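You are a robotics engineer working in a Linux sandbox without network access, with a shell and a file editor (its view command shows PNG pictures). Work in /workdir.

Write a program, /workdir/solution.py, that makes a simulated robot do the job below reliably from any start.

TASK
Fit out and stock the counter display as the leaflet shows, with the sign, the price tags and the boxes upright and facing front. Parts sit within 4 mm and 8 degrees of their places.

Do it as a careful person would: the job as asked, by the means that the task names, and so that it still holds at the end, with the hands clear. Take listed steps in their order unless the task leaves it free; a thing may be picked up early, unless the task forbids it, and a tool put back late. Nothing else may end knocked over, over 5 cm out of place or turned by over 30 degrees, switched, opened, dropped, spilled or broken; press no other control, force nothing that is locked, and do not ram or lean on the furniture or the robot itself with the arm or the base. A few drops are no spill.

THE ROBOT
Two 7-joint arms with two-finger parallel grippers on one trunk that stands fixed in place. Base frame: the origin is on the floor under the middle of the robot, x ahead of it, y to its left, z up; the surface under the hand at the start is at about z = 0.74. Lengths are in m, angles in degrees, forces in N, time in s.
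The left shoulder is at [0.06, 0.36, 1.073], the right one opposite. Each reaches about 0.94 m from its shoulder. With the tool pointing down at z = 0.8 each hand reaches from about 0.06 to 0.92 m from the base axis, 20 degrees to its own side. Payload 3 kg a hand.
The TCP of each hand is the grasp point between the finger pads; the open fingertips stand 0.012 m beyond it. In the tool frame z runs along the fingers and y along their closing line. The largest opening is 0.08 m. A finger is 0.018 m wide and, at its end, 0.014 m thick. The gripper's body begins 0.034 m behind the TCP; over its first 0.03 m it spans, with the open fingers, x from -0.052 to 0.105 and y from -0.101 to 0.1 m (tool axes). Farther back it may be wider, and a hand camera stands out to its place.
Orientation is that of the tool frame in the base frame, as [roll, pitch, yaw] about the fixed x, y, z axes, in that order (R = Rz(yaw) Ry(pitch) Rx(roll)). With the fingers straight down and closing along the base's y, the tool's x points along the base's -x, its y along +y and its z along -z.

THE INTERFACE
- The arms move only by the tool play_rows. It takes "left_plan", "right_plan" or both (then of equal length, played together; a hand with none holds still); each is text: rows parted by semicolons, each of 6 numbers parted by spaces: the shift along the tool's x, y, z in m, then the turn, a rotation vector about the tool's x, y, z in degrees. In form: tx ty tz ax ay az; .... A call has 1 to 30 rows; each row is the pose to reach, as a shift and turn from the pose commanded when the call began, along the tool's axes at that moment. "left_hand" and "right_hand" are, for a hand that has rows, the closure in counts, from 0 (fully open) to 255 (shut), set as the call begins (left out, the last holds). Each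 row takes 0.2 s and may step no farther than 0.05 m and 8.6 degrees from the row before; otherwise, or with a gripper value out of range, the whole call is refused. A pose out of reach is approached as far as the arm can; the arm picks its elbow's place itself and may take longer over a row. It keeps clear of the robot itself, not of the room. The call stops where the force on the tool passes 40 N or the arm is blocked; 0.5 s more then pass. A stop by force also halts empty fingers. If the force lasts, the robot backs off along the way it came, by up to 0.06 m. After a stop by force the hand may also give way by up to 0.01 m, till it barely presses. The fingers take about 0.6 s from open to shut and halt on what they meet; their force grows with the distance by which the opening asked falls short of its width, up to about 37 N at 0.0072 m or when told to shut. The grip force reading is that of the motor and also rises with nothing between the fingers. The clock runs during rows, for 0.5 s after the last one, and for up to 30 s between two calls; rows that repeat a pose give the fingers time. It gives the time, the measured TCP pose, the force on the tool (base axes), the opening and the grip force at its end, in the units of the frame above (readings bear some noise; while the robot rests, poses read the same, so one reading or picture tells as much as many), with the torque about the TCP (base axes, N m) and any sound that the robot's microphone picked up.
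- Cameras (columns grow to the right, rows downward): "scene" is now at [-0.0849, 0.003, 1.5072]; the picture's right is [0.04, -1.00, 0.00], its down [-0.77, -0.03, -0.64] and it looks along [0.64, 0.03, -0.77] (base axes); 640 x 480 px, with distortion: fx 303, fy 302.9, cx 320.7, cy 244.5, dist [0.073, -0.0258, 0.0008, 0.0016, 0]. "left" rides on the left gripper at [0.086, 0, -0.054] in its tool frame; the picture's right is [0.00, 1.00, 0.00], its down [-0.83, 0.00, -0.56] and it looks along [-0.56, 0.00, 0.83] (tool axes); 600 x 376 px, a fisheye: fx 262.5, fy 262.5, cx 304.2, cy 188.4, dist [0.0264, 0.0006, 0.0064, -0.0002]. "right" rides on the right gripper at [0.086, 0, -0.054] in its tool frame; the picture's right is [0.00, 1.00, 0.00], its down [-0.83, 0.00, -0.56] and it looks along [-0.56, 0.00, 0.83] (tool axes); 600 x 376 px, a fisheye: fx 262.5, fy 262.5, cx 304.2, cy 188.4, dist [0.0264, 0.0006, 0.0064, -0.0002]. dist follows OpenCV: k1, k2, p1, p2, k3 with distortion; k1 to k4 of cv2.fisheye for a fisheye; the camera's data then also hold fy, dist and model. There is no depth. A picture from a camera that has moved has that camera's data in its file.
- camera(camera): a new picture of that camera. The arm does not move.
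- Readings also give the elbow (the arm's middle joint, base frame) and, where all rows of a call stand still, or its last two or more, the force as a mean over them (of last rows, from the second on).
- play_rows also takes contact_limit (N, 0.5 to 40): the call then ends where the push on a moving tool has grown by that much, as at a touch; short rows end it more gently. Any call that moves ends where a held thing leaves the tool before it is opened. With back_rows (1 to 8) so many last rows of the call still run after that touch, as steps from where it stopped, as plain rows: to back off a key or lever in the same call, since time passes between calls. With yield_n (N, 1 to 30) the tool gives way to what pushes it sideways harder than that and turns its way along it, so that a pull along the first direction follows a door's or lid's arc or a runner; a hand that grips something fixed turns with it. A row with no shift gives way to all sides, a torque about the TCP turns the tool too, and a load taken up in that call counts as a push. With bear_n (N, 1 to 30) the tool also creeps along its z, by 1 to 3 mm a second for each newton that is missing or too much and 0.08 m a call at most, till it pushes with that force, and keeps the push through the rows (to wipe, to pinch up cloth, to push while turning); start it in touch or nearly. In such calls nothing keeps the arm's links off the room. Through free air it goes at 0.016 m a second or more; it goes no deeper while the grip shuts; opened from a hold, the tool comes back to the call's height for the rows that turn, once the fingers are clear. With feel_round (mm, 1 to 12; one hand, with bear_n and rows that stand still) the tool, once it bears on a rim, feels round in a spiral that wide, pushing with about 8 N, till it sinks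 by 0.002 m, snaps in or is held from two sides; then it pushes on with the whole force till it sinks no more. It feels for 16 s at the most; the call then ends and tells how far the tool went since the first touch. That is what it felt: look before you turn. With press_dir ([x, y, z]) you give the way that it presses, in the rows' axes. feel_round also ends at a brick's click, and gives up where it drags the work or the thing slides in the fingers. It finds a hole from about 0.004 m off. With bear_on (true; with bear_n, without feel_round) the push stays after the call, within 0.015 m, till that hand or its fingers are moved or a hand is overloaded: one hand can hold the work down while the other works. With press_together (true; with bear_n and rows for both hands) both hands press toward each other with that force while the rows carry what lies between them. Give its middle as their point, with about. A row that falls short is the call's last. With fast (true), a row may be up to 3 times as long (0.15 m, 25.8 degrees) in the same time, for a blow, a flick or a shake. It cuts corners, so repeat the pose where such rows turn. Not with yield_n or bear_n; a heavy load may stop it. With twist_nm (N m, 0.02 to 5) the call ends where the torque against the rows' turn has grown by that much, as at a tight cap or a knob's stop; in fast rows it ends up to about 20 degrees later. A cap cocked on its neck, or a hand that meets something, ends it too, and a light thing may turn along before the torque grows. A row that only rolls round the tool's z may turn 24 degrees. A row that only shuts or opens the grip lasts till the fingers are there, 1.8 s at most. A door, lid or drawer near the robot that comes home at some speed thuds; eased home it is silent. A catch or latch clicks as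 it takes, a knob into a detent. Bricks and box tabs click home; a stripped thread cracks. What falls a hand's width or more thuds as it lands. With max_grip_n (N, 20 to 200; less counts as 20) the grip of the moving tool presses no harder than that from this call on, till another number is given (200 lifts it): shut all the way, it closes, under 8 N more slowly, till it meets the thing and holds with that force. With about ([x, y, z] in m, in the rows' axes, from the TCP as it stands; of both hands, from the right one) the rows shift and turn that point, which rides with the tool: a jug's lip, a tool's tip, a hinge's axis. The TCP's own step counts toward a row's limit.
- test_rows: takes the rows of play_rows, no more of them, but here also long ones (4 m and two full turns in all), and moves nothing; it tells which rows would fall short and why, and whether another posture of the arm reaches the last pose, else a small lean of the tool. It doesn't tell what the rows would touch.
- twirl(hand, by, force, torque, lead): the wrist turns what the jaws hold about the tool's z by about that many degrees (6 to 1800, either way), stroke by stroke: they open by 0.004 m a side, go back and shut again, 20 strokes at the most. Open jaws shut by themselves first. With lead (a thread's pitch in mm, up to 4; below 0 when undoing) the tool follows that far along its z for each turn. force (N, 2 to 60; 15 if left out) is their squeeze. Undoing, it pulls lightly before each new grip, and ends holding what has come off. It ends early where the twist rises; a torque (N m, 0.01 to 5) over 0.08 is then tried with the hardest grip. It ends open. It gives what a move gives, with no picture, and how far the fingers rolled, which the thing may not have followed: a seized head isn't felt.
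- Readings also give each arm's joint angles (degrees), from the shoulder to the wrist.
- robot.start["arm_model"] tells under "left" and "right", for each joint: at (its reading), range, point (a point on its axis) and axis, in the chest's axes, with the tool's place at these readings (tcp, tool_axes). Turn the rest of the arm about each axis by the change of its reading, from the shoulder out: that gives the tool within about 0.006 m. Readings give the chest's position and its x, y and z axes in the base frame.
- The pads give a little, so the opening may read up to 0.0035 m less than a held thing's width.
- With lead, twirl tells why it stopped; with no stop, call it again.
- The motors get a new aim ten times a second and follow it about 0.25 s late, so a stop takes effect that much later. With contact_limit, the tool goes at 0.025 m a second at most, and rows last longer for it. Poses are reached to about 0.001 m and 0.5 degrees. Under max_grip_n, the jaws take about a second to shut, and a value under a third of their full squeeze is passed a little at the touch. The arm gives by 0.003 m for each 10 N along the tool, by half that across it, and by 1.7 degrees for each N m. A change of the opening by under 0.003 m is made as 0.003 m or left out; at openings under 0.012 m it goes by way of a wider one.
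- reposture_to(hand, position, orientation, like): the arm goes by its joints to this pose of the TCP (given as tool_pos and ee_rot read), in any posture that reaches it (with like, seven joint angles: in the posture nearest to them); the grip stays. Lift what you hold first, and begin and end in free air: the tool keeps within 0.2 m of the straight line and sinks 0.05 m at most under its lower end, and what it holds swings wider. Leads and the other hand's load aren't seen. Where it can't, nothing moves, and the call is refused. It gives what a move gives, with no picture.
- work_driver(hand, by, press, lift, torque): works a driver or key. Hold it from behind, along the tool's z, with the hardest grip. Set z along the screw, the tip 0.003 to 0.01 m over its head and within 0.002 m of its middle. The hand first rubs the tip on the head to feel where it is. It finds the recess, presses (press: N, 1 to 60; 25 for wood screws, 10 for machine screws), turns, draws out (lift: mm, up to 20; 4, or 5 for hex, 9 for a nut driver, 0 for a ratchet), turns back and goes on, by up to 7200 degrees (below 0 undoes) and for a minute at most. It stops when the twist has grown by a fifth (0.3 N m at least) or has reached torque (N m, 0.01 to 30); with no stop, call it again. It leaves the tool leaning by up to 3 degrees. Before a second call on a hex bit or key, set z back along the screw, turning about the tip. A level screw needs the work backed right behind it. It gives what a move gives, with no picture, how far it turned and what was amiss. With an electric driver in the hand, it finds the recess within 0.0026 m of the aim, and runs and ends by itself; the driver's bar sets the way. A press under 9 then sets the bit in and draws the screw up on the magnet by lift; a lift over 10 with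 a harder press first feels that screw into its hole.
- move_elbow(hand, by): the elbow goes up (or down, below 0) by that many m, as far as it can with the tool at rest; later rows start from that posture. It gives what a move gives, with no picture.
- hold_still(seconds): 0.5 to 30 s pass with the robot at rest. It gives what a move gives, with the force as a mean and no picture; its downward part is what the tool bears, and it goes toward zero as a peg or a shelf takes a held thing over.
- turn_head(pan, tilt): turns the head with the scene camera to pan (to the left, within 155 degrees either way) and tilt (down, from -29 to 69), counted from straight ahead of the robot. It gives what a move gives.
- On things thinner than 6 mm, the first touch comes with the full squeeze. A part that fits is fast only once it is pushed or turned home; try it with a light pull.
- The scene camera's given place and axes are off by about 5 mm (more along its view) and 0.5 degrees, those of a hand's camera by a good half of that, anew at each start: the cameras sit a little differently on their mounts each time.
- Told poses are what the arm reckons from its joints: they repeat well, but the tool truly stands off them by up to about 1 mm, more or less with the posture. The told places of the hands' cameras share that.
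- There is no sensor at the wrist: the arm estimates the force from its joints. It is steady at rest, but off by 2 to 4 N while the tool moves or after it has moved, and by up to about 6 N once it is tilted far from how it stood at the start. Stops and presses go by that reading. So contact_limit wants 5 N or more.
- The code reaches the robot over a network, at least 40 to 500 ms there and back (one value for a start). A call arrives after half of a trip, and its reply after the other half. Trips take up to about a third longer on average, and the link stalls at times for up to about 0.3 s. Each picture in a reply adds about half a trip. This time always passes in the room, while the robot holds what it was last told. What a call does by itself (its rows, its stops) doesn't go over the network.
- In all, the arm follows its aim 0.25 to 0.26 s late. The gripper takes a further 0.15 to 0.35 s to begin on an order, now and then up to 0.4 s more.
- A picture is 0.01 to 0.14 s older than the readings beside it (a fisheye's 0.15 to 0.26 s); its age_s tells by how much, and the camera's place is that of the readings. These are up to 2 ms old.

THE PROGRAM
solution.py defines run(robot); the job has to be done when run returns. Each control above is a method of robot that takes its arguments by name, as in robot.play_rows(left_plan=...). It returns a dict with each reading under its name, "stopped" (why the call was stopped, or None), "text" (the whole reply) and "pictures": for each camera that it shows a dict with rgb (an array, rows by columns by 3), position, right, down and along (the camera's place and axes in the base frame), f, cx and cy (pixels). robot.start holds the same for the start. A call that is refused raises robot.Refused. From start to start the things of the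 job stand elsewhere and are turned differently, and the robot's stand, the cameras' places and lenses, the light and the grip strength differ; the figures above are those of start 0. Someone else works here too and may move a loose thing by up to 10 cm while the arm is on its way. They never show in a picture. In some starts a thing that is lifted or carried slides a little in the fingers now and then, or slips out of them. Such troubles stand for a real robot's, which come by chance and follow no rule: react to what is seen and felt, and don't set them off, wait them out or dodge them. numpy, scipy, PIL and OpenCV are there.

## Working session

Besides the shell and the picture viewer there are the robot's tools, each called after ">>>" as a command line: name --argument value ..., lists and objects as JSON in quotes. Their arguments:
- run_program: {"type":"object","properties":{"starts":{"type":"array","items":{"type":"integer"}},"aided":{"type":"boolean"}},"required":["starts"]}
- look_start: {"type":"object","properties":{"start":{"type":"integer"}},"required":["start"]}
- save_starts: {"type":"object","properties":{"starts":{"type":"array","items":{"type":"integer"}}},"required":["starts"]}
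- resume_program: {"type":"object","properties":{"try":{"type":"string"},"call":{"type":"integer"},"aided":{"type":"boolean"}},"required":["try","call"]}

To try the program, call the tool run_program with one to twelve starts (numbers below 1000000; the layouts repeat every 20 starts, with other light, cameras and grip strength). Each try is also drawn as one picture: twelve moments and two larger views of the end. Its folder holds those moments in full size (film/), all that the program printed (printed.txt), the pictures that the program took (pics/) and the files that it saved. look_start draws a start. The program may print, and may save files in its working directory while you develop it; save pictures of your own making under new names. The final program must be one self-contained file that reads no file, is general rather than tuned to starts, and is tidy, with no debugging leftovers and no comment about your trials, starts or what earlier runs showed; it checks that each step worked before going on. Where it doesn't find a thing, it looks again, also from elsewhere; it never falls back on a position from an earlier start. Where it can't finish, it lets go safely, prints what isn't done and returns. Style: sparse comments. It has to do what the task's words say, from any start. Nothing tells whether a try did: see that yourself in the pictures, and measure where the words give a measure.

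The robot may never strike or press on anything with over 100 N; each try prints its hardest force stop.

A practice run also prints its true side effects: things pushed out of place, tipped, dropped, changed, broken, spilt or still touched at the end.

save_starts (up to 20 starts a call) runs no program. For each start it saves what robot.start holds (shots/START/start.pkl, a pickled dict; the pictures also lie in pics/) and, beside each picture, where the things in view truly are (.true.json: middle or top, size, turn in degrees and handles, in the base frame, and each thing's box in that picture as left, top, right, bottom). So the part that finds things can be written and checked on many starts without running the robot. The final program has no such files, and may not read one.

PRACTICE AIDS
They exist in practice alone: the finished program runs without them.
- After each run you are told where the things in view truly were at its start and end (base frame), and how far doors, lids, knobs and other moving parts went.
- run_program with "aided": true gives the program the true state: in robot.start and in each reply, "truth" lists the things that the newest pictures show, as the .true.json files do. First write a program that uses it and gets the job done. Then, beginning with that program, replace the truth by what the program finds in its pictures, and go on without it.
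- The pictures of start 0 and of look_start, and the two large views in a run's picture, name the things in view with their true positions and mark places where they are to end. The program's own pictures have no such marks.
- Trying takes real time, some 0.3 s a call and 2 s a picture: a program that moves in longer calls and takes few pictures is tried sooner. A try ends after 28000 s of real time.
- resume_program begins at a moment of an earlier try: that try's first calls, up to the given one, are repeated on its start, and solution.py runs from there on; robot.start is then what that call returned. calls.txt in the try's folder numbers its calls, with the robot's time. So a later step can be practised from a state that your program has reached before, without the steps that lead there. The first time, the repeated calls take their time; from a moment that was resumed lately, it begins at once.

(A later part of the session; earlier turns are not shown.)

>>> run_program --starts '[140,137,143,129,130,131,132,133,134,135,136,147]' --aided true

```text
start 140: the program ran to its end; ended at 1843 s after 864 calls; force stops 0; side effects: none; picture: runs/041_start140/film.png
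truly, at the start (base frame, m): counter display middle [0.699, -0.027, 0.797], turned 1.0 degrees; white price tag middle [0.353, -0.029, 0.779], turned -93.0 degrees; red price tag middle [0.366, 0.19, 0.779], turned -93.0 degrees; yellow price tag middle [0.347, -0.139, 0.779], turned -93.0 degrees; green price tag middle [0.359, 0.08, 0.779], turned -93.0 degrees; shelf divider middle [0.424, 0.197, 0.784], turned -93.0 degrees; shelf divider middle [0.404, -0.153, 0.784], turned -93.0 degrees; header sign middle [0.414, 0.022, 0.825], turned -93.0 degrees; mini cling film roll middle [0.412, 0.369, 0.767], turned 2.0 degrees; mini cling film roll middle [0.413, 0.457, 0.767], turned -2.0 degrees; mini cling film roll middle [0.413, 0.545, 0.767], turned 1.0 degrees; mini cling film box middle [0.637, 0.348, 0.766], turned 1.0 degrees; mini cling film box middle [0.638, 0.423, 0.766], turned -1.0 degrees; mini cling film box middle [0.638, 0.498, 0.766], turned 0.0 degrees; mini cling film box middle [0.638, 0.573, 0.766], turned -2.0 degrees; snack bag roll middle [0.418, -0.309, 0.767], turned -177.0 degrees
truly, at the end (base frame, m): counter display middle [0.699, -0.027, 0.797], turned 1.0 degrees; white price tag middle [0.589, -0.176, 0.777], turned 1.0 degrees; red price tag middle [0.815, -0.17, 0.777], turned 1.0 degrees; yellow price tag middle [0.587, -0.028, 0.838], turned 1.0 degrees; green price tag middle [0.812, -0.023, 0.838], turned 1.0 degrees; shelf divider middle [0.7, -0.099, 0.798], turned 91.0 degrees; shelf divider middle [0.697, 0.048, 0.859], turned -89.0 degrees; header sign middle [0.696, 0.12, 0.9], turned 1.0 degrees; mini cling film roll middle [0.588, -0.072, 0.787], turned -179.0 degrees; mini cling film roll middle [0.589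, -0.133, 0.787], turned -179.0 degrees; mini cling film roll middle [0.413, 0.546, 0.767], turned 1.0 degrees; mini cling film box middle [0.584, 0.076, 0.847], turned 1.0 degrees; mini cling film box middle [0.585, 0.076, 0.892], turned 1.0 degrees; mini cling film box middle [0.587, 0.016, 0.892], turned 2.0 degrees; mini cling film box middle [0.586, 0.015, 0.847], turned 1.0 degrees; snack bag roll middle [0.811, -0.066, 0.787], turned 1.0 degrees
silver roll, top: the display is not where it was
Stopping: the display was not found
Not done: silver roll, top

start 137: the program ran to its end; ended at 1855 s after 717 calls; force stops 0; side effects: none; picture: runs/041_start137/film.png
truly, at the start (base frame, m): counter display middle [0.59, 0.028, 0.797], turned -93.0 degrees; white price tag middle [0.311, -0.03, 0.779], turned -90.0 degrees; red price tag middle [0.312, 0.19, 0.779], turned -90.0 degrees; yellow price tag middle [0.31, -0.14, 0.779], turned -90.0 degrees; green price tag middle [0.311, 0.08, 0.779], turned -90.0 degrees; shelf divider middle [0.37, 0.2, 0.784], turned -90.0 degrees; shelf divider middle [0.368, -0.15, 0.784], turned -90.0 degrees; header sign middle [0.369, 0.025, 0.825], turned -90.0 degrees; mini cling film roll middle [0.422, 0.351, 0.767], turned 5.0 degrees; mini cling film roll middle [0.417, 0.439, 0.767], turned 1.0 degrees; mini cling film roll middle [0.412, 0.527, 0.767], turned 4.0 degrees; mini cling film box middle [0.648, 0.343, 0.766], turned 4.0 degrees; mini cling film box middle [0.643, 0.418, 0.766], turned 2.0 degrees; mini cling film box middle [0.639, 0.493, 0.766], turned 4.0 degrees; mini cling film box middle [0.635, 0.568, 0.766], turned 2.0 degrees; snack bag roll middle [0.463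, -0.305, 0.767], turned 178.0 degrees
truly, at the end (base frame, m): counter display middle [0.59, 0.028, 0.797], turned -93.0 degrees; white price tag middle [0.449, 0.148, 0.777], turned -93.0 degrees; red price tag middle [0.438, -0.078, 0.777], turned -93.0 degrees; yellow price tag middle [0.597, 0.14, 0.838], turned -93.0 degrees; green price tag middle [0.586, -0.085, 0.838], turned -92.0 degrees; shelf divider middle [0.517, 0.031, 0.798], turned -3.0 degrees; shelf divider middle [0.663, 0.024, 0.859], turned 177.0 degrees; header sign middle [0.736, 0.02, 0.9], turned -93.0 degrees; mini cling film roll middle [0.554, 0.145, 0.787], turned -93.0 degrees; mini cling film roll middle [0.417, 0.439, 0.767], turned 1.0 degrees; mini cling film roll middle [0.412, 0.527, 0.767], turned 4.0 degrees; mini cling film box middle [0.638, 0.139, 0.892], turned -93.0 degrees; mini cling film box middle [0.639, 0.138, 0.847], turned -93.0 degrees; mini cling film box middle [0.701, 0.134, 0.892], turned -93.0 degrees; snack bag roll middle [0.541, -0.083, 0.787], turned -93.0 degrees; snack bag roll middle [0.48, -0.08, 0.787], turned 87.0 degrees
silver roll, back: no hand can take it there
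silver roll, back: no hand can take it there
silver roll, back: no hand can take it there
silver roll, back: no hand can take it there
silver roll, back: no hand can take it there
silver roll, back: no hand can take it there
silver roll, back: no hand can take it there
silver roll, back: no hand can take it there
Stopping: gave up on the silver roll, back
Not done: silver roll, back; silver roll, front; red roll, top; silver roll, top

start 143: the program ran to its end; ended at 1521 s after 721 calls; force stops 0; side effects: none; picture: runs/041_start143/film.png
truly, at the start (base frame, m): counter display middle [0.675, 0.076, 0.797], turned -90.0 degrees; white price tag middle [0.371, 0.005, 0.779], turned -94.0 degrees; red price tag middle [0.385, 0.224, 0.779], turned -94.0 degrees; yellow price tag middle [0.364, -0.105, 0.779], turned -94.0 degrees; green price tag middle [0.378, 0.115, 0.779], turned -94.0 degrees; shelf divider middle [0.444, 0.231, 0.784], turned -94.0 degrees; shelf divider middle [0.421, -0.119, 0.784], turned -94.0 degrees; header sign middle [0.432, 0.056, 0.825], turned -94.0 degrees; mini cling film roll middle [0.47, 0.404, 0.767], turned 6.0 degrees; mini cling film roll middle [0.465, 0.492, 0.767], turned 2.0 degrees; mini cling film roll middle [0.459, 0.58, 0.767], turned 5.0 degrees; mini cling film box middle [0.696, 0.398, 0.766], turned 5.0 degrees; mini cling film box middle [0.691, 0.473, 0.766], turned 3.0 degrees; mini cling film box middle [0.687, 0.548, 0.766], turned 4.0 degrees; mini cling film box middle [0.682, 0.623, 0.766], turned 2.0 degrees; snack bag roll middle [0.529, -0.272, 0.767], turned -178.0 degrees
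truly, at the end (base frame, m): counter display middle [0.676, 0.076, 0.797], turned -90.0 degrees; white price tag middle [0.529, 0.189, 0.777], turned -90.0 degrees; red price tag middle [0.53, -0.038, 0.777], turned -90.0 degrees; yellow price tag middle [0.677, 0.188, 0.838], turned -90.0 degrees; green price tag middle [0.678, -0.036, 0.838], turned -90.0 degrees; shelf divider middle [0.749, 0.076, 0.859], turned 0.0 degrees; shelf divider middle [0.603, 0.075, 0.798], turned -180.0 degrees; header sign middle [0.822, 0.076, 0.9], turned -90.0 degrees; mini cling film roll middle [0.601, 0.188, 0.82], turned 90.0 degrees; mini cling film roll middle [0.57, 0.188, 0.787], turned -90.0 degrees; mini cling film roll middle [0.633, 0.188, 0.787], turned -90.0 degrees; mini cling film box middle [0.719, 0.189, 0.892], turned -89.0 degrees; mini cling film box middle [0.718, 0.188, 0.847], turned -90.0 degrees; mini cling film box middle [0.782, 0.188, 0.892], turned -90.0 degrees; mini cling film box middle [0.781, 0.188, 0.847], turned -90.0 degrees; snack bag roll middle [0.634, -0.037, 0.787], turned -90.0 degrees
The display is fitted out and stocked.

start 129: the program ran to its end; ended at 1403 s after 680 calls; force stops 0; side effects: none; picture: runs/041_start129/film.png
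truly, at the start (base frame, m): counter display middle [0.631, 0.111, 0.797], turned -90.0 degrees; white price tag middle [0.367, 0.069, 0.779], turned -90.0 degrees; red price tag middle [0.368, 0.289, 0.779], turned -90.0 degrees; yellow price tag middle [0.367, -0.041, 0.779], turned -90.0 degrees; green price tag middle [0.368, 0.179, 0.779], turned -90.0 degrees; shelf divider middle [0.426, 0.298, 0.784], turned -90.0 degrees; shelf divider middle [0.425, -0.052, 0.784], turned -90.0 degrees; header sign middle [0.425, 0.123, 0.825], turned -90.0 degrees; mini cling film roll middle [0.464, 0.45, 0.767], turned 3.0 degrees; mini cling film roll middle [0.462, 0.538, 0.767], turned -1.0 degrees; mini cling film roll middle [0.46, 0.626, 0.767], turned 2.0 degrees; mini cling film box middle [0.689, 0.433, 0.766], turned 2.0 degrees; mini cling film box middle [0.688, 0.508, 0.766], turned 0.0 degrees; mini cling film box middle [0.686, 0.583, 0.766], turned 2.0 degrees; mini cling film box middle [0.685, 0.658, 0.766], turned 0.0 degrees; snack bag roll middle [0.499, -0.198, 0.767], turned -178.0 degrees
truly, at the end (base frame, m): counter display middle [0.631, 0.111, 0.797], turned -90.0 degrees; white price tag middle [0.485, 0.224, 0.777], turned -90.0 degrees; red price tag middle [0.484, -0.002, 0.777], turned -90.0 degrees; yellow price tag middle [0.633, 0.224, 0.838], turned -90.0 degrees; green price tag middle [0.632, -0.001, 0.838], turned -90.0 degrees; shelf divider middle [0.706, 0.111, 0.859], turned 180.0 degrees; shelf divider middle [0.557, 0.111, 0.798], turned 180.0 degrees; header sign middle [0.778, 0.11, 0.9], turned -90.0 degrees; mini cling film roll middle [0.526, 0.224, 0.787], turned 90.0 degrees; mini cling film roll middle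 [0.557, 0.223, 0.82], turned -90.0 degrees; mini cling film roll middle [0.589, 0.224, 0.787], turned -90.0 degrees; mini cling film box middle [0.676, 0.223, 0.892], turned -89.0 degrees; mini cling film box middle [0.674, 0.222, 0.847], turned -90.0 degrees; mini cling film box middle [0.738, 0.222, 0.892], turned -91.0 degrees; mini cling film box middle [0.737, 0.223, 0.847], turned -90.0 degrees; snack bag roll middle [0.525, -0.001, 0.787], turned -90.0 degrees
The display is fitted out and stocked.

start 130: the program ran to its end; ended at 1788 s after 792 calls; force stops 0; side effects: none; picture: runs/041_start130/film.png
truly, at the start (base frame, m): counter display middle [0.613, 0.019, 0.797], turned -93.0 degrees; white price tag middle [0.327, -0.029, 0.779], turned -90.0 degrees; red price tag middle [0.329, 0.191, 0.779], turned -90.0 degrees; yellow price tag middle [0.327, -0.139, 0.779], turned -90.0 degrees; green price tag middle [0.328, 0.081, 0.779], turned -90.0 degrees; shelf divider middle [0.387, 0.201, 0.784], turned -90.0 degrees; shelf divider middle [0.385, -0.149, 0.784], turned -90.0 degrees; header sign middle [0.386, 0.026, 0.825], turned -90.0 degrees; mini cling film roll middle [0.4, 0.379, 0.767], turned 0.0 degrees; mini cling film roll middle [0.403, 0.467, 0.767], turned -4.0 degrees; mini cling film roll middle [0.407, 0.555, 0.767], turned -1.0 degrees; mini cling film box middle [0.624, 0.351, 0.766], turned -1.0 degrees; mini cling film box middle [0.627, 0.426, 0.766], turned -3.0 degrees; mini cling film box middle [0.63, 0.501, 0.766], turned -2.0 degrees; mini cling film box middle [0.632, 0.576, 0.766], turned -4.0 degrees; snack bag roll middle [0.5, -0.33, 0.767], turned -177.0 degrees
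truly, at the end (base frame, m): counter display middle [0.614, 0.019, 0.797], turned -93.0 degrees; white price tag middle [0.473, 0.139, 0.777], turned -92.0 degrees; red price tag middle [0.462, -0.087, 0.777], turned -93.0 degrees; yellow price tag middle [0.621, 0.131, 0.838], turned -93.0 degrees; green price tag middle [0.61, -0.093, 0.838], turned -93.0 degrees; shelf divider middle [0.54, 0.022, 0.798], turned -3.0 degrees; shelf divider middle [0.689, 0.016, 0.859], turned -3.0 degrees; header sign middle [0.761, 0.011, 0.9], turned -93.0 degrees; mini cling film roll middle [0.578, 0.133, 0.787], turned 87.0 degrees; mini cling film roll middle [0.546, 0.134, 0.82], turned 87.0 degrees; mini cling film roll middle [0.514, 0.138, 0.787], turned -93.0 degrees; mini cling film box middle [0.725, 0.127, 0.892], turned -93.0 degrees; mini cling film box middle [0.664, 0.129, 0.892], turned -93.0 degrees; mini cling film box middle [0.661, 0.129, 0.847], turned -93.0 degrees; snack bag roll middle [0.566, -0.094, 0.787], turned -93.0 degrees; snack bag roll middle [0.535, -0.091, 0.821], turned -93.0 degrees
red roll, back: the fingers met something
red roll, back: the fingers met something
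red roll, back: no hand can take it there
The display is fitted out and stocked.

start 131: the program ran to its end; ended at 1668 s after 794 calls; force stops 0; side effects: none; picture: runs/041_start131/film.png
truly, at the start (base frame, m): counter display middle [0.632, 0.096, 0.797], turned -91.0 degrees; white price tag middle [0.373, 0.02, 0.779], turned -90.0 degrees; red price tag middle [0.373, 0.24, 0.779], turned -90.0 degrees; yellow price tag middle [0.373, -0.09, 0.779], turned -90.0 degrees; green price tag middle [0.373, 0.13, 0.779], turned -90.0 degrees; shelf divider middle [0.431, 0.25, 0.784], turned -90.0 degrees; shelf divider middle [0.431, -0.1, 0.784], turned -90.0 degrees; header sign middle [0.431, 0.075, 0.825], turned -90.0 degrees; mini cling film roll middle [0.469, 0.413, 0.767], turned 1.0 degrees; mini cling film roll middle [0.471, 0.501, 0.767], turned -3.0 degrees; mini cling film roll middle [0.473, 0.589, 0.767], turned 0.0 degrees; mini cling film box middle [0.693, 0.387, 0.766], turned 0.0 degrees; mini cling film box middle [0.695, 0.462, 0.766], turned -2.0 degrees; mini cling film box middle [0.697, 0.537, 0.766], turned -1.0 degrees; mini cling film box middle [0.698, 0.612, 0.766], turned -3.0 degrees; snack bag roll middle [0.464, -0.256, 0.767], turned -178.0 degrees
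truly, at the end (base frame, m): counter display middle [0.632, 0.096, 0.797], turned -91.0 degrees; white price tag middle [0.489, 0.212, 0.777], turned -91.0 degrees; red price tag middle [0.484, -0.014, 0.777], turned -91.0 degrees; yellow price tag middle [0.636, 0.209, 0.838], turned -92.0 degrees; green price tag middle [0.631, -0.016, 0.838], turned -91.0 degrees; shelf divider middle [0.56, 0.098, 0.798], turned -1.0 degrees; shelf divider middle [0.706, 0.094, 0.859], turned 179.0 degrees; header sign middle [0.779, 0.092, 0.9], turned -91.0 degrees; mini cling film roll middle [0.561, 0.211, 0.82], turned -91.0 degrees; mini cling film roll middle [0.529, 0.212, 0.787], turned -91.0 degrees; mini cling film roll middle [0.593, 0.209, 0.787], turned -91.0 degrees; mini cling film box middle [0.679, 0.208, 0.892], turned -91.0 degrees; mini cling film box middle [0.676, 0.206, 0.847], turned -91.0 degrees; mini cling film box middle [0.74, 0.206, 0.892], turned -91.0 degrees; mini cling film box middle [0.741, 0.207, 0.847], turned -91.0 degrees; snack bag roll middle [0.524, -0.013, 0.787], turned 89.0 degrees
white tag: stopped in row 5 (left hand): the held thing left the tool; the commanded pose is now the measured one
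The display is fitted out and stocked.

start 132: the program ran to its end; ended at 1437 s after 715 calls; force stops 0; side effects: none; picture: runs/041_start132/film.png
truly, at the start (base frame, m): counter display middle [0.65, 0.175, 0.797], turned -87.0 degrees; white price tag middle [0.358, 0.076, 0.779], turned -90.0 degrees; red price tag middle [0.359, 0.296, 0.779], turned -90.0 degrees; yellow price tag middle [0.358, -0.034, 0.779], turned -90.0 degrees; green price tag middle [0.358, 0.186, 0.779], turned -90.0 degrees; shelf divider middle [0.417, 0.305, 0.784], turned -90.0 degrees; shelf divider middle [0.416, -0.045, 0.784], turned -90.0 degrees; header sign middle [0.416, 0.13, 0.825], turned -90.0 degrees; mini cling film roll middle [0.473, 0.517, 0.767], turned 5.0 degrees; mini cling film roll middle [0.468, 0.605, 0.767], turned 1.0 degrees; mini cling film roll middle [0.464, 0.693, 0.767], turned 4.0 degrees; mini cling film box middle [0.699, 0.508, 0.766], turned 4.0 degrees; mini cling film box middle [0.695, 0.583, 0.766], turned 2.0 degrees; mini cling film box middle [0.691, 0.658, 0.766], turned 3.0 degrees; mini cling film box middle [0.687, 0.733, 0.766], turned 1.0 degrees; snack bag roll middle [0.583, -0.156, 0.767], turned -178.0 degrees
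truly, at the end (base frame, m): counter display middle [0.65, 0.175, 0.797], turned -87.0 degrees; white price tag middle [0.498, 0.28, 0.777], turned -87.0 degrees; red price tag middle [0.51, 0.054, 0.777], turned -87.0 degrees; yellow price tag middle [0.645, 0.287, 0.838], turned -87.0 degrees; green price tag middle [0.658, 0.063, 0.838], turned -86.0 degrees; shelf divider middle [0.724, 0.179, 0.859], turned 3.0 degrees; shelf divider middle [0.576, 0.171, 0.798], turned -177.0 degrees; header sign middle [0.797, 0.182, 0.9], turned -87.0 degrees; mini cling film roll middle [0.538, 0.282, 0.787], turned -87.0 degrees; mini cling film roll middle [0.57, 0.284, 0.82], turned -87.0 degrees; mini cling film roll middle [0.602, 0.285, 0.787], turned -87.0 degrees; mini cling film box middle [0.688, 0.289, 0.892], turned -87.0 degrees; mini cling film box middle [0.688, 0.289, 0.847], turned -87.0 degrees; mini cling film box middle [0.748, 0.293, 0.892], turned -86.0 degrees; mini cling film box middle [0.746, 0.293, 0.847], turned -87.0 degrees; snack bag roll middle [0.583, 0.059, 0.82], turned -87.0 degrees
The display is fitted out and stocked.

start 133: the program ran to its end; ended at 3650 s after 1202 calls; force stops 0; side effects: none; picture: runs/041_start133/film.png
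truly, at the start (base frame, m): counter display middle [0.599, 0.038, 0.797], turned -87.0 degrees; white price tag middle [0.298, -0.023, 0.779], turned -90.0 degrees; red price tag middle [0.297, 0.197, 0.779], turned -90.0 degrees; yellow price tag middle [0.298, -0.133, 0.779], turned -90.0 degrees; green price tag middle [0.297, 0.087, 0.779], turned -90.0 degrees; shelf divider middle [0.355, 0.207, 0.784], turned -90.0 degrees; shelf divider middle [0.356, -0.143, 0.784], turned -90.0 degrees; header sign middle [0.356, 0.032, 0.825], turned -90.0 degrees; mini cling film roll middle [0.408, 0.356, 0.767], turned 1.0 degrees; mini cling film roll middle [0.409, 0.444, 0.767], turned -3.0 degrees; mini cling film roll middle [0.41, 0.532, 0.767], turned 0.0 degrees; mini cling film box middle [0.633, 0.333, 0.766], turned 0.0 degrees; mini cling film box middle [0.634, 0.408, 0.766], turned -2.0 degrees; mini cling film box middle [0.635, 0.483, 0.766], turned 0.0 degrees; mini cling film box middle [0.635, 0.558, 0.766], turned -2.0 degrees; snack bag roll middle [0.445, -0.329, 0.767], turned -175.0 degrees
truly, at the end (base frame, m): counter display middle [0.599, 0.038, 0.797], turned -87.0 degrees; white price tag middle [0.447, 0.142, 0.777], turned -87.0 degrees; red price tag middle [0.459, -0.083, 0.777], turned -87.0 degrees; yellow price tag middle [0.595, 0.151, 0.838], turned -87.0 degrees; green price tag middle [0.607, -0.075, 0.838], turned -87.0 degrees; shelf divider middle [0.525, 0.034, 0.798], turned 3.0 degrees; shelf divider middle [0.674, 0.042, 0.859], turned -177.0 degrees; header sign middle [0.746, 0.045, 0.9], turned -87.0 degrees; mini cling film roll middle [0.408, 0.356, 0.767], turned 1.0 degrees; mini cling film roll middle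 [0.409, 0.444, 0.767], turned -3.0 degrees; mini cling film roll middle [0.41, 0.532, 0.767], turned 0.0 degrees; mini cling film box middle [0.7, 0.156, 0.892], turned -86.0 degrees; mini cling film box middle [0.699, 0.155, 0.847], turned -87.0 degrees; mini cling film box middle [0.636, 0.152, 0.847], turned -87.0 degrees; mini cling film box middle [0.589, 0.585, 0.776], turned -1.0 degrees; snack bag roll middle [0.445, -0.329, 0.767], turned -175.0 degrees
box, back: stopped in row 5 (left hand): the held thing left the tool; the commanded pose is now the measured one
box, back: it is not where it was seen
top box, back: it is not where it was seen
top box, back: it is not where it was seen
top box, front: it is not where it was seen
top box, front: it is not where it was seen
top box, front: it is not where it was seen
top box, front: it is not where it was seen
top box, front: it is not where it was seen
top box, front: it is not where it was seen
top box, front: it is not where it was seen
top box, front: it is not where it was seen
top box, front: it is not where it was seen
Stopping: gave up on the top box, front
Not done: top box, front; green roll, back; green roll, front; green roll, top; red roll, back; red roll, front; silver roll, back; silver roll, front; red roll, top; silver roll, top

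start 134: the program ran to its end; ended at 1352 s after 686 calls; force stops 0; side effects: none; picture: runs/041_start134/film.png
truly, at the start (base frame, m): counter display middle [0.69, 0.01, 0.797], turned -91.0 degrees; white price tag middle [0.431, -0.029, 0.779], turned -90.0 degrees; red price tag middle [0.431, 0.191, 0.779], turned -90.0 degrees; yellow price tag middle [0.431, -0.139, 0.779], turned -90.0 degrees; green price tag middle [0.431, 0.081, 0.779], turned -90.0 degrees; shelf divider middle [0.489, 0.202, 0.784], turned -90.0 degrees; shelf divider middle [0.489, -0.148, 0.784], turned -90.0 degrees; header sign middle [0.489, 0.027, 0.825], turned -90.0 degrees; mini cling film roll middle [0.515, 0.365, 0.767], turned 1.0 degrees; mini cling film roll middle [0.517, 0.453, 0.767], turned -3.0 degrees; mini cling film roll middle [0.518, 0.541, 0.767], turned 0.0 degrees; mini cling film box middle [0.74, 0.341, 0.766], turned 0.0 degrees; mini cling film box middle [0.741, 0.416, 0.766], turned -2.0 degrees; mini cling film box middle [0.742, 0.491, 0.766], turned 0.0 degrees; mini cling film box middle [0.744, 0.566, 0.766], turned -2.0 degrees; snack bag roll middle [0.528, -0.3, 0.767], turned -179.0 degrees
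truly, at the end (base frame, m): counter display middle [0.691, 0.01, 0.797], turned -91.0 degrees; white price tag middle [0.546, 0.126, 0.777], turned -91.0 degrees; red price tag middle [0.543, -0.1, 0.777], turned -91.0 degrees; yellow price tag middle [0.694, 0.123, 0.838], turned -91.0 degrees; green price tag middle [0.69, -0.102, 0.838], turned -91.0 degrees; shelf divider middle [0.765, 0.009, 0.859], turned -1.0 degrees; shelf divider middle [0.617, 0.011, 0.798], turned 179.0 degrees; header sign middle [0.838, 0.007, 0.9], turned -91.0 degrees; mini cling film roll middle [0.619, 0.123, 0.82], turned -91.0 degrees; mini cling film roll middle [0.587, 0.124, 0.787], turned -91.0 degrees; mini cling film roll middle [0.651, 0.123, 0.787], turned -91.0 degrees; mini cling film box middle [0.737, 0.122, 0.892], turned -90.0 degrees; mini cling film box middle [0.737, 0.122, 0.847], turned -91.0 degrees; mini cling film box middle [0.799, 0.121, 0.892], turned -91.0 degrees; snack bag roll middle [0.615, -0.101, 0.82], turned -91.0 degrees; snack bag roll middle [0.584, -0.101, 0.787], turned 89.0 degrees
The display is fitted out and stocked.

start 135: the program ran to its end; ended at 1878 s after 800 calls; force stops 0; side effects: none; picture: runs/041_start135/film.png
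truly, at the start (base frame, m): counter display middle [0.587, 0.098, 0.797], turned -91.0 degrees; white price tag middle [0.314, 0.066, 0.779], turned -90.0 degrees; red price tag middle [0.316, 0.286, 0.779], turned -90.0 degrees; yellow price tag middle [0.314, -0.044, 0.779], turned -90.0 degrees; green price tag middle [0.315, 0.176, 0.779], turned -90.0 degrees; shelf divider middle [0.374, 0.296, 0.784], turned -90.0 degrees; shelf divider middle [0.372, -0.054, 0.784], turned -90.0 degrees; header sign middle [0.373, 0.121, 0.825], turned -90.0 degrees; mini cling film roll middle [0.424, 0.457, 0.767], turned 0.0 degrees; mini cling film roll middle [0.427, 0.545, 0.767], turned -4.0 degrees; mini cling film roll middle [0.43, 0.633, 0.767], turned -1.0 degrees; mini cling film box middle [0.648, 0.428, 0.766], turned -1.0 degrees; mini cling film box middle [0.651, 0.503, 0.766], turned -3.0 degrees; mini cling film box middle [0.654, 0.578, 0.766], turned -2.0 degrees; mini cling film box middle [0.656, 0.653, 0.766], turned -4.0 degrees; snack bag roll middle [0.41, -0.22, 0.767], turned -176.0 degrees
truly, at the end (base frame, m): counter display middle [0.587, 0.098, 0.797], turned -91.0 degrees; white price tag middle [0.443, 0.214, 0.777], turned -91.0 degrees; red price tag middle [0.439, -0.011, 0.777], turned -91.0 degrees; yellow price tag middle [0.591, 0.211, 0.838], turned -91.0 degrees; green price tag middle [0.586, -0.015, 0.838], turned -92.0 degrees; shelf divider middle [0.514, 0.099, 0.798], turned -1.0 degrees; shelf divider middle [0.662, 0.097, 0.859], turned 179.0 degrees; header sign middle [0.734, 0.094, 0.9], turned -91.0 degrees; mini cling film roll middle [0.516, 0.211, 0.821], turned 89.0 degrees; mini cling film roll middle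 [0.484, 0.213, 0.787], turned -91.0 degrees; mini cling film roll middle [0.548, 0.211, 0.787], turned -91.0 degrees; mini cling film box middle [0.634, 0.209, 0.892], turned -91.0 degrees; mini cling film box middle [0.633, 0.209, 0.847], turned -92.0 degrees; mini cling film box middle [0.697, 0.209, 0.892], turned -91.0 degrees; mini cling film box middle [0.695, 0.207, 0.847], turned -91.0 degrees; snack bag roll middle [0.543, -0.012, 0.787], turned 89.0 degrees
top box, back: it does not go into its place
silver roll, back: there is no free way
The display is fitted out and stocked.

start 136: the program ran to its end; ended at 1503 s after 693 calls; force stops 0; side effects: none; picture: runs/041_start136/film.png
truly, at the start (base frame, m): counter display middle [0.635, 0.084, 0.797], turned -92.0 degrees; white price tag middle [0.354, 0.019, 0.779], turned -88.0 degrees; red price tag middle [0.347, 0.239, 0.779], turned -88.0 degrees; yellow price tag middle [0.357, -0.091, 0.779], turned -88.0 degrees; green price tag middle [0.35, 0.129, 0.779], turned -88.0 degrees; shelf divider middle [0.404, 0.251, 0.784], turned -88.0 degrees; shelf divider middle [0.415, -0.099, 0.784], turned -88.0 degrees; header sign middle [0.41, 0.076, 0.825], turned -88.0 degrees; mini cling film roll middle [0.465, 0.418, 0.767], turned 1.0 degrees; mini cling film roll middle [0.467, 0.506, 0.767], turned -3.0 degrees; mini cling film roll middle [0.469, 0.594, 0.767], turned 0.0 degrees; mini cling film box middle [0.689, 0.392, 0.766], turned 0.0 degrees; mini cling film box middle [0.691, 0.467, 0.766], turned -2.0 degrees; mini cling film box middle [0.693, 0.542, 0.766], turned -1.0 degrees; mini cling film box middle [0.695, 0.617, 0.766], turned -3.0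 degrees; snack bag roll middle [0.478, -0.269, 0.767], turned -177.0 degrees
truly, at the end (base frame, m): counter display middle [0.635, 0.084, 0.797], turned -92.0 degrees; white price tag middle [0.493, 0.203, 0.777], turned -92.0 degrees; red price tag middle [0.484, -0.022, 0.777], turned -92.0 degrees; yellow price tag middle [0.641, 0.196, 0.838], turned -92.0 degrees; green price tag middle [0.632, -0.028, 0.838], turned -92.0 degrees; shelf divider middle [0.562, 0.087, 0.798], turned -2.0 degrees; shelf divider middle [0.708, 0.081, 0.859], turned 178.0 degrees; header sign middle [0.782, 0.077, 0.9], turned -92.0 degrees; mini cling film roll middle [0.565, 0.199, 0.82], turned 88.0 degrees; mini cling film roll middle [0.534, 0.2, 0.787], turned -92.0 degrees; mini cling film roll middle [0.598, 0.199, 0.787], turned -92.0 degrees; mini cling film box middle [0.684, 0.195, 0.892], turned -92.0 degrees; mini cling film box middle [0.683, 0.194, 0.847], turned -92.0 degrees; mini cling film box middle [0.745, 0.191, 0.892], turned -92.0 degrees; mini cling film box middle [0.744, 0.191, 0.847], turned -92.0 degrees; snack bag roll middle [0.525, -0.024, 0.787], turned 88.0 degrees
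The display is fitted out and stocked.

start 147: the program ran to its end; ended at 2035 s after 850 calls; force stops 0; side effects: none; picture: runs/041_start147/film.png
truly, at the start (base frame, m): counter display middle [0.741, 0.135, 0.797], turned 2.0 degrees; white price tag middle [0.305, 0.07, 0.779], turned -89.0 degrees; red price tag middle [0.302, 0.29, 0.779], turned -89.0 degrees; yellow price tag middle [0.306, -0.04, 0.779], turned -89.0 degrees; green price tag middle [0.303, 0.18, 0.779], turned -89.0 degrees; shelf divider middle [0.36, 0.301, 0.784], turned -89.0 degrees; shelf divider middle [0.364, -0.049, 0.784], turned -89.0 degrees; header sign middle [0.362, 0.126, 0.825], turned -89.0 degrees; mini cling film roll middle [0.401, 0.456, 0.767], turned 1.0 degrees; mini cling film roll middle [0.403, 0.544, 0.767], turned -3.0 degrees; mini cling film roll middle [0.405, 0.632, 0.767], turned 0.0 degrees; mini cling film box middle [0.626, 0.43, 0.766], turned 0.0 degrees; mini cling film box middle [0.627, 0.505, 0.766], turned -2.0 degrees; mini cling film box middle [0.629, 0.58, 0.766], turned -1.0 degrees; mini cling film box middle [0.631, 0.655, 0.766], turned -3.0 degrees; snack bag roll middle [0.467, -0.212, 0.767], turned -177.0 degrees
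truly, at the end (base frame, m): counter display middle [0.74, 0.136, 0.797], turned 2.0 degrees; white price tag middle [0.632, -0.013, 0.777], turned 2.0 degrees; red price tag middle [0.856, -0.006, 0.777], turned 2.0 degrees; yellow price tag middle [0.627, 0.134, 0.838], turned 2.0 degrees; green price tag middle [0.852, 0.142, 0.838], turned 2.0 degrees; shelf divider middle [0.738, 0.21, 0.859], turned 92.0 degrees; shelf divider middle [0.742, 0.063, 0.798], turned -88.0 degrees; header sign middle [0.736, 0.284, 0.9], turned 2.0 degrees; mini cling film roll middle [0.63, 0.028, 0.787], turned -178.0 degrees; mini cling film roll middle [0.63, 0.06, 0.821], turned -178.0 degrees; mini cling film roll middle [0.63, 0.091, 0.787], turned 2.0 degrees; mini cling film box middle [0.624, 0.237, 0.847], turned 3.0 degrees; mini cling film box middle [0.625, 0.236, 0.892], turned 2.0 degrees; mini cling film box middle [0.627, 0.174, 0.892], turned 2.0 degrees; mini cling film box middle [0.626, 0.174, 0.847], turned 2.0 degrees; snack bag roll middle [0.853, 0.099, 0.787], turned -178.0 degrees
The display is fitted out and stocked.
```

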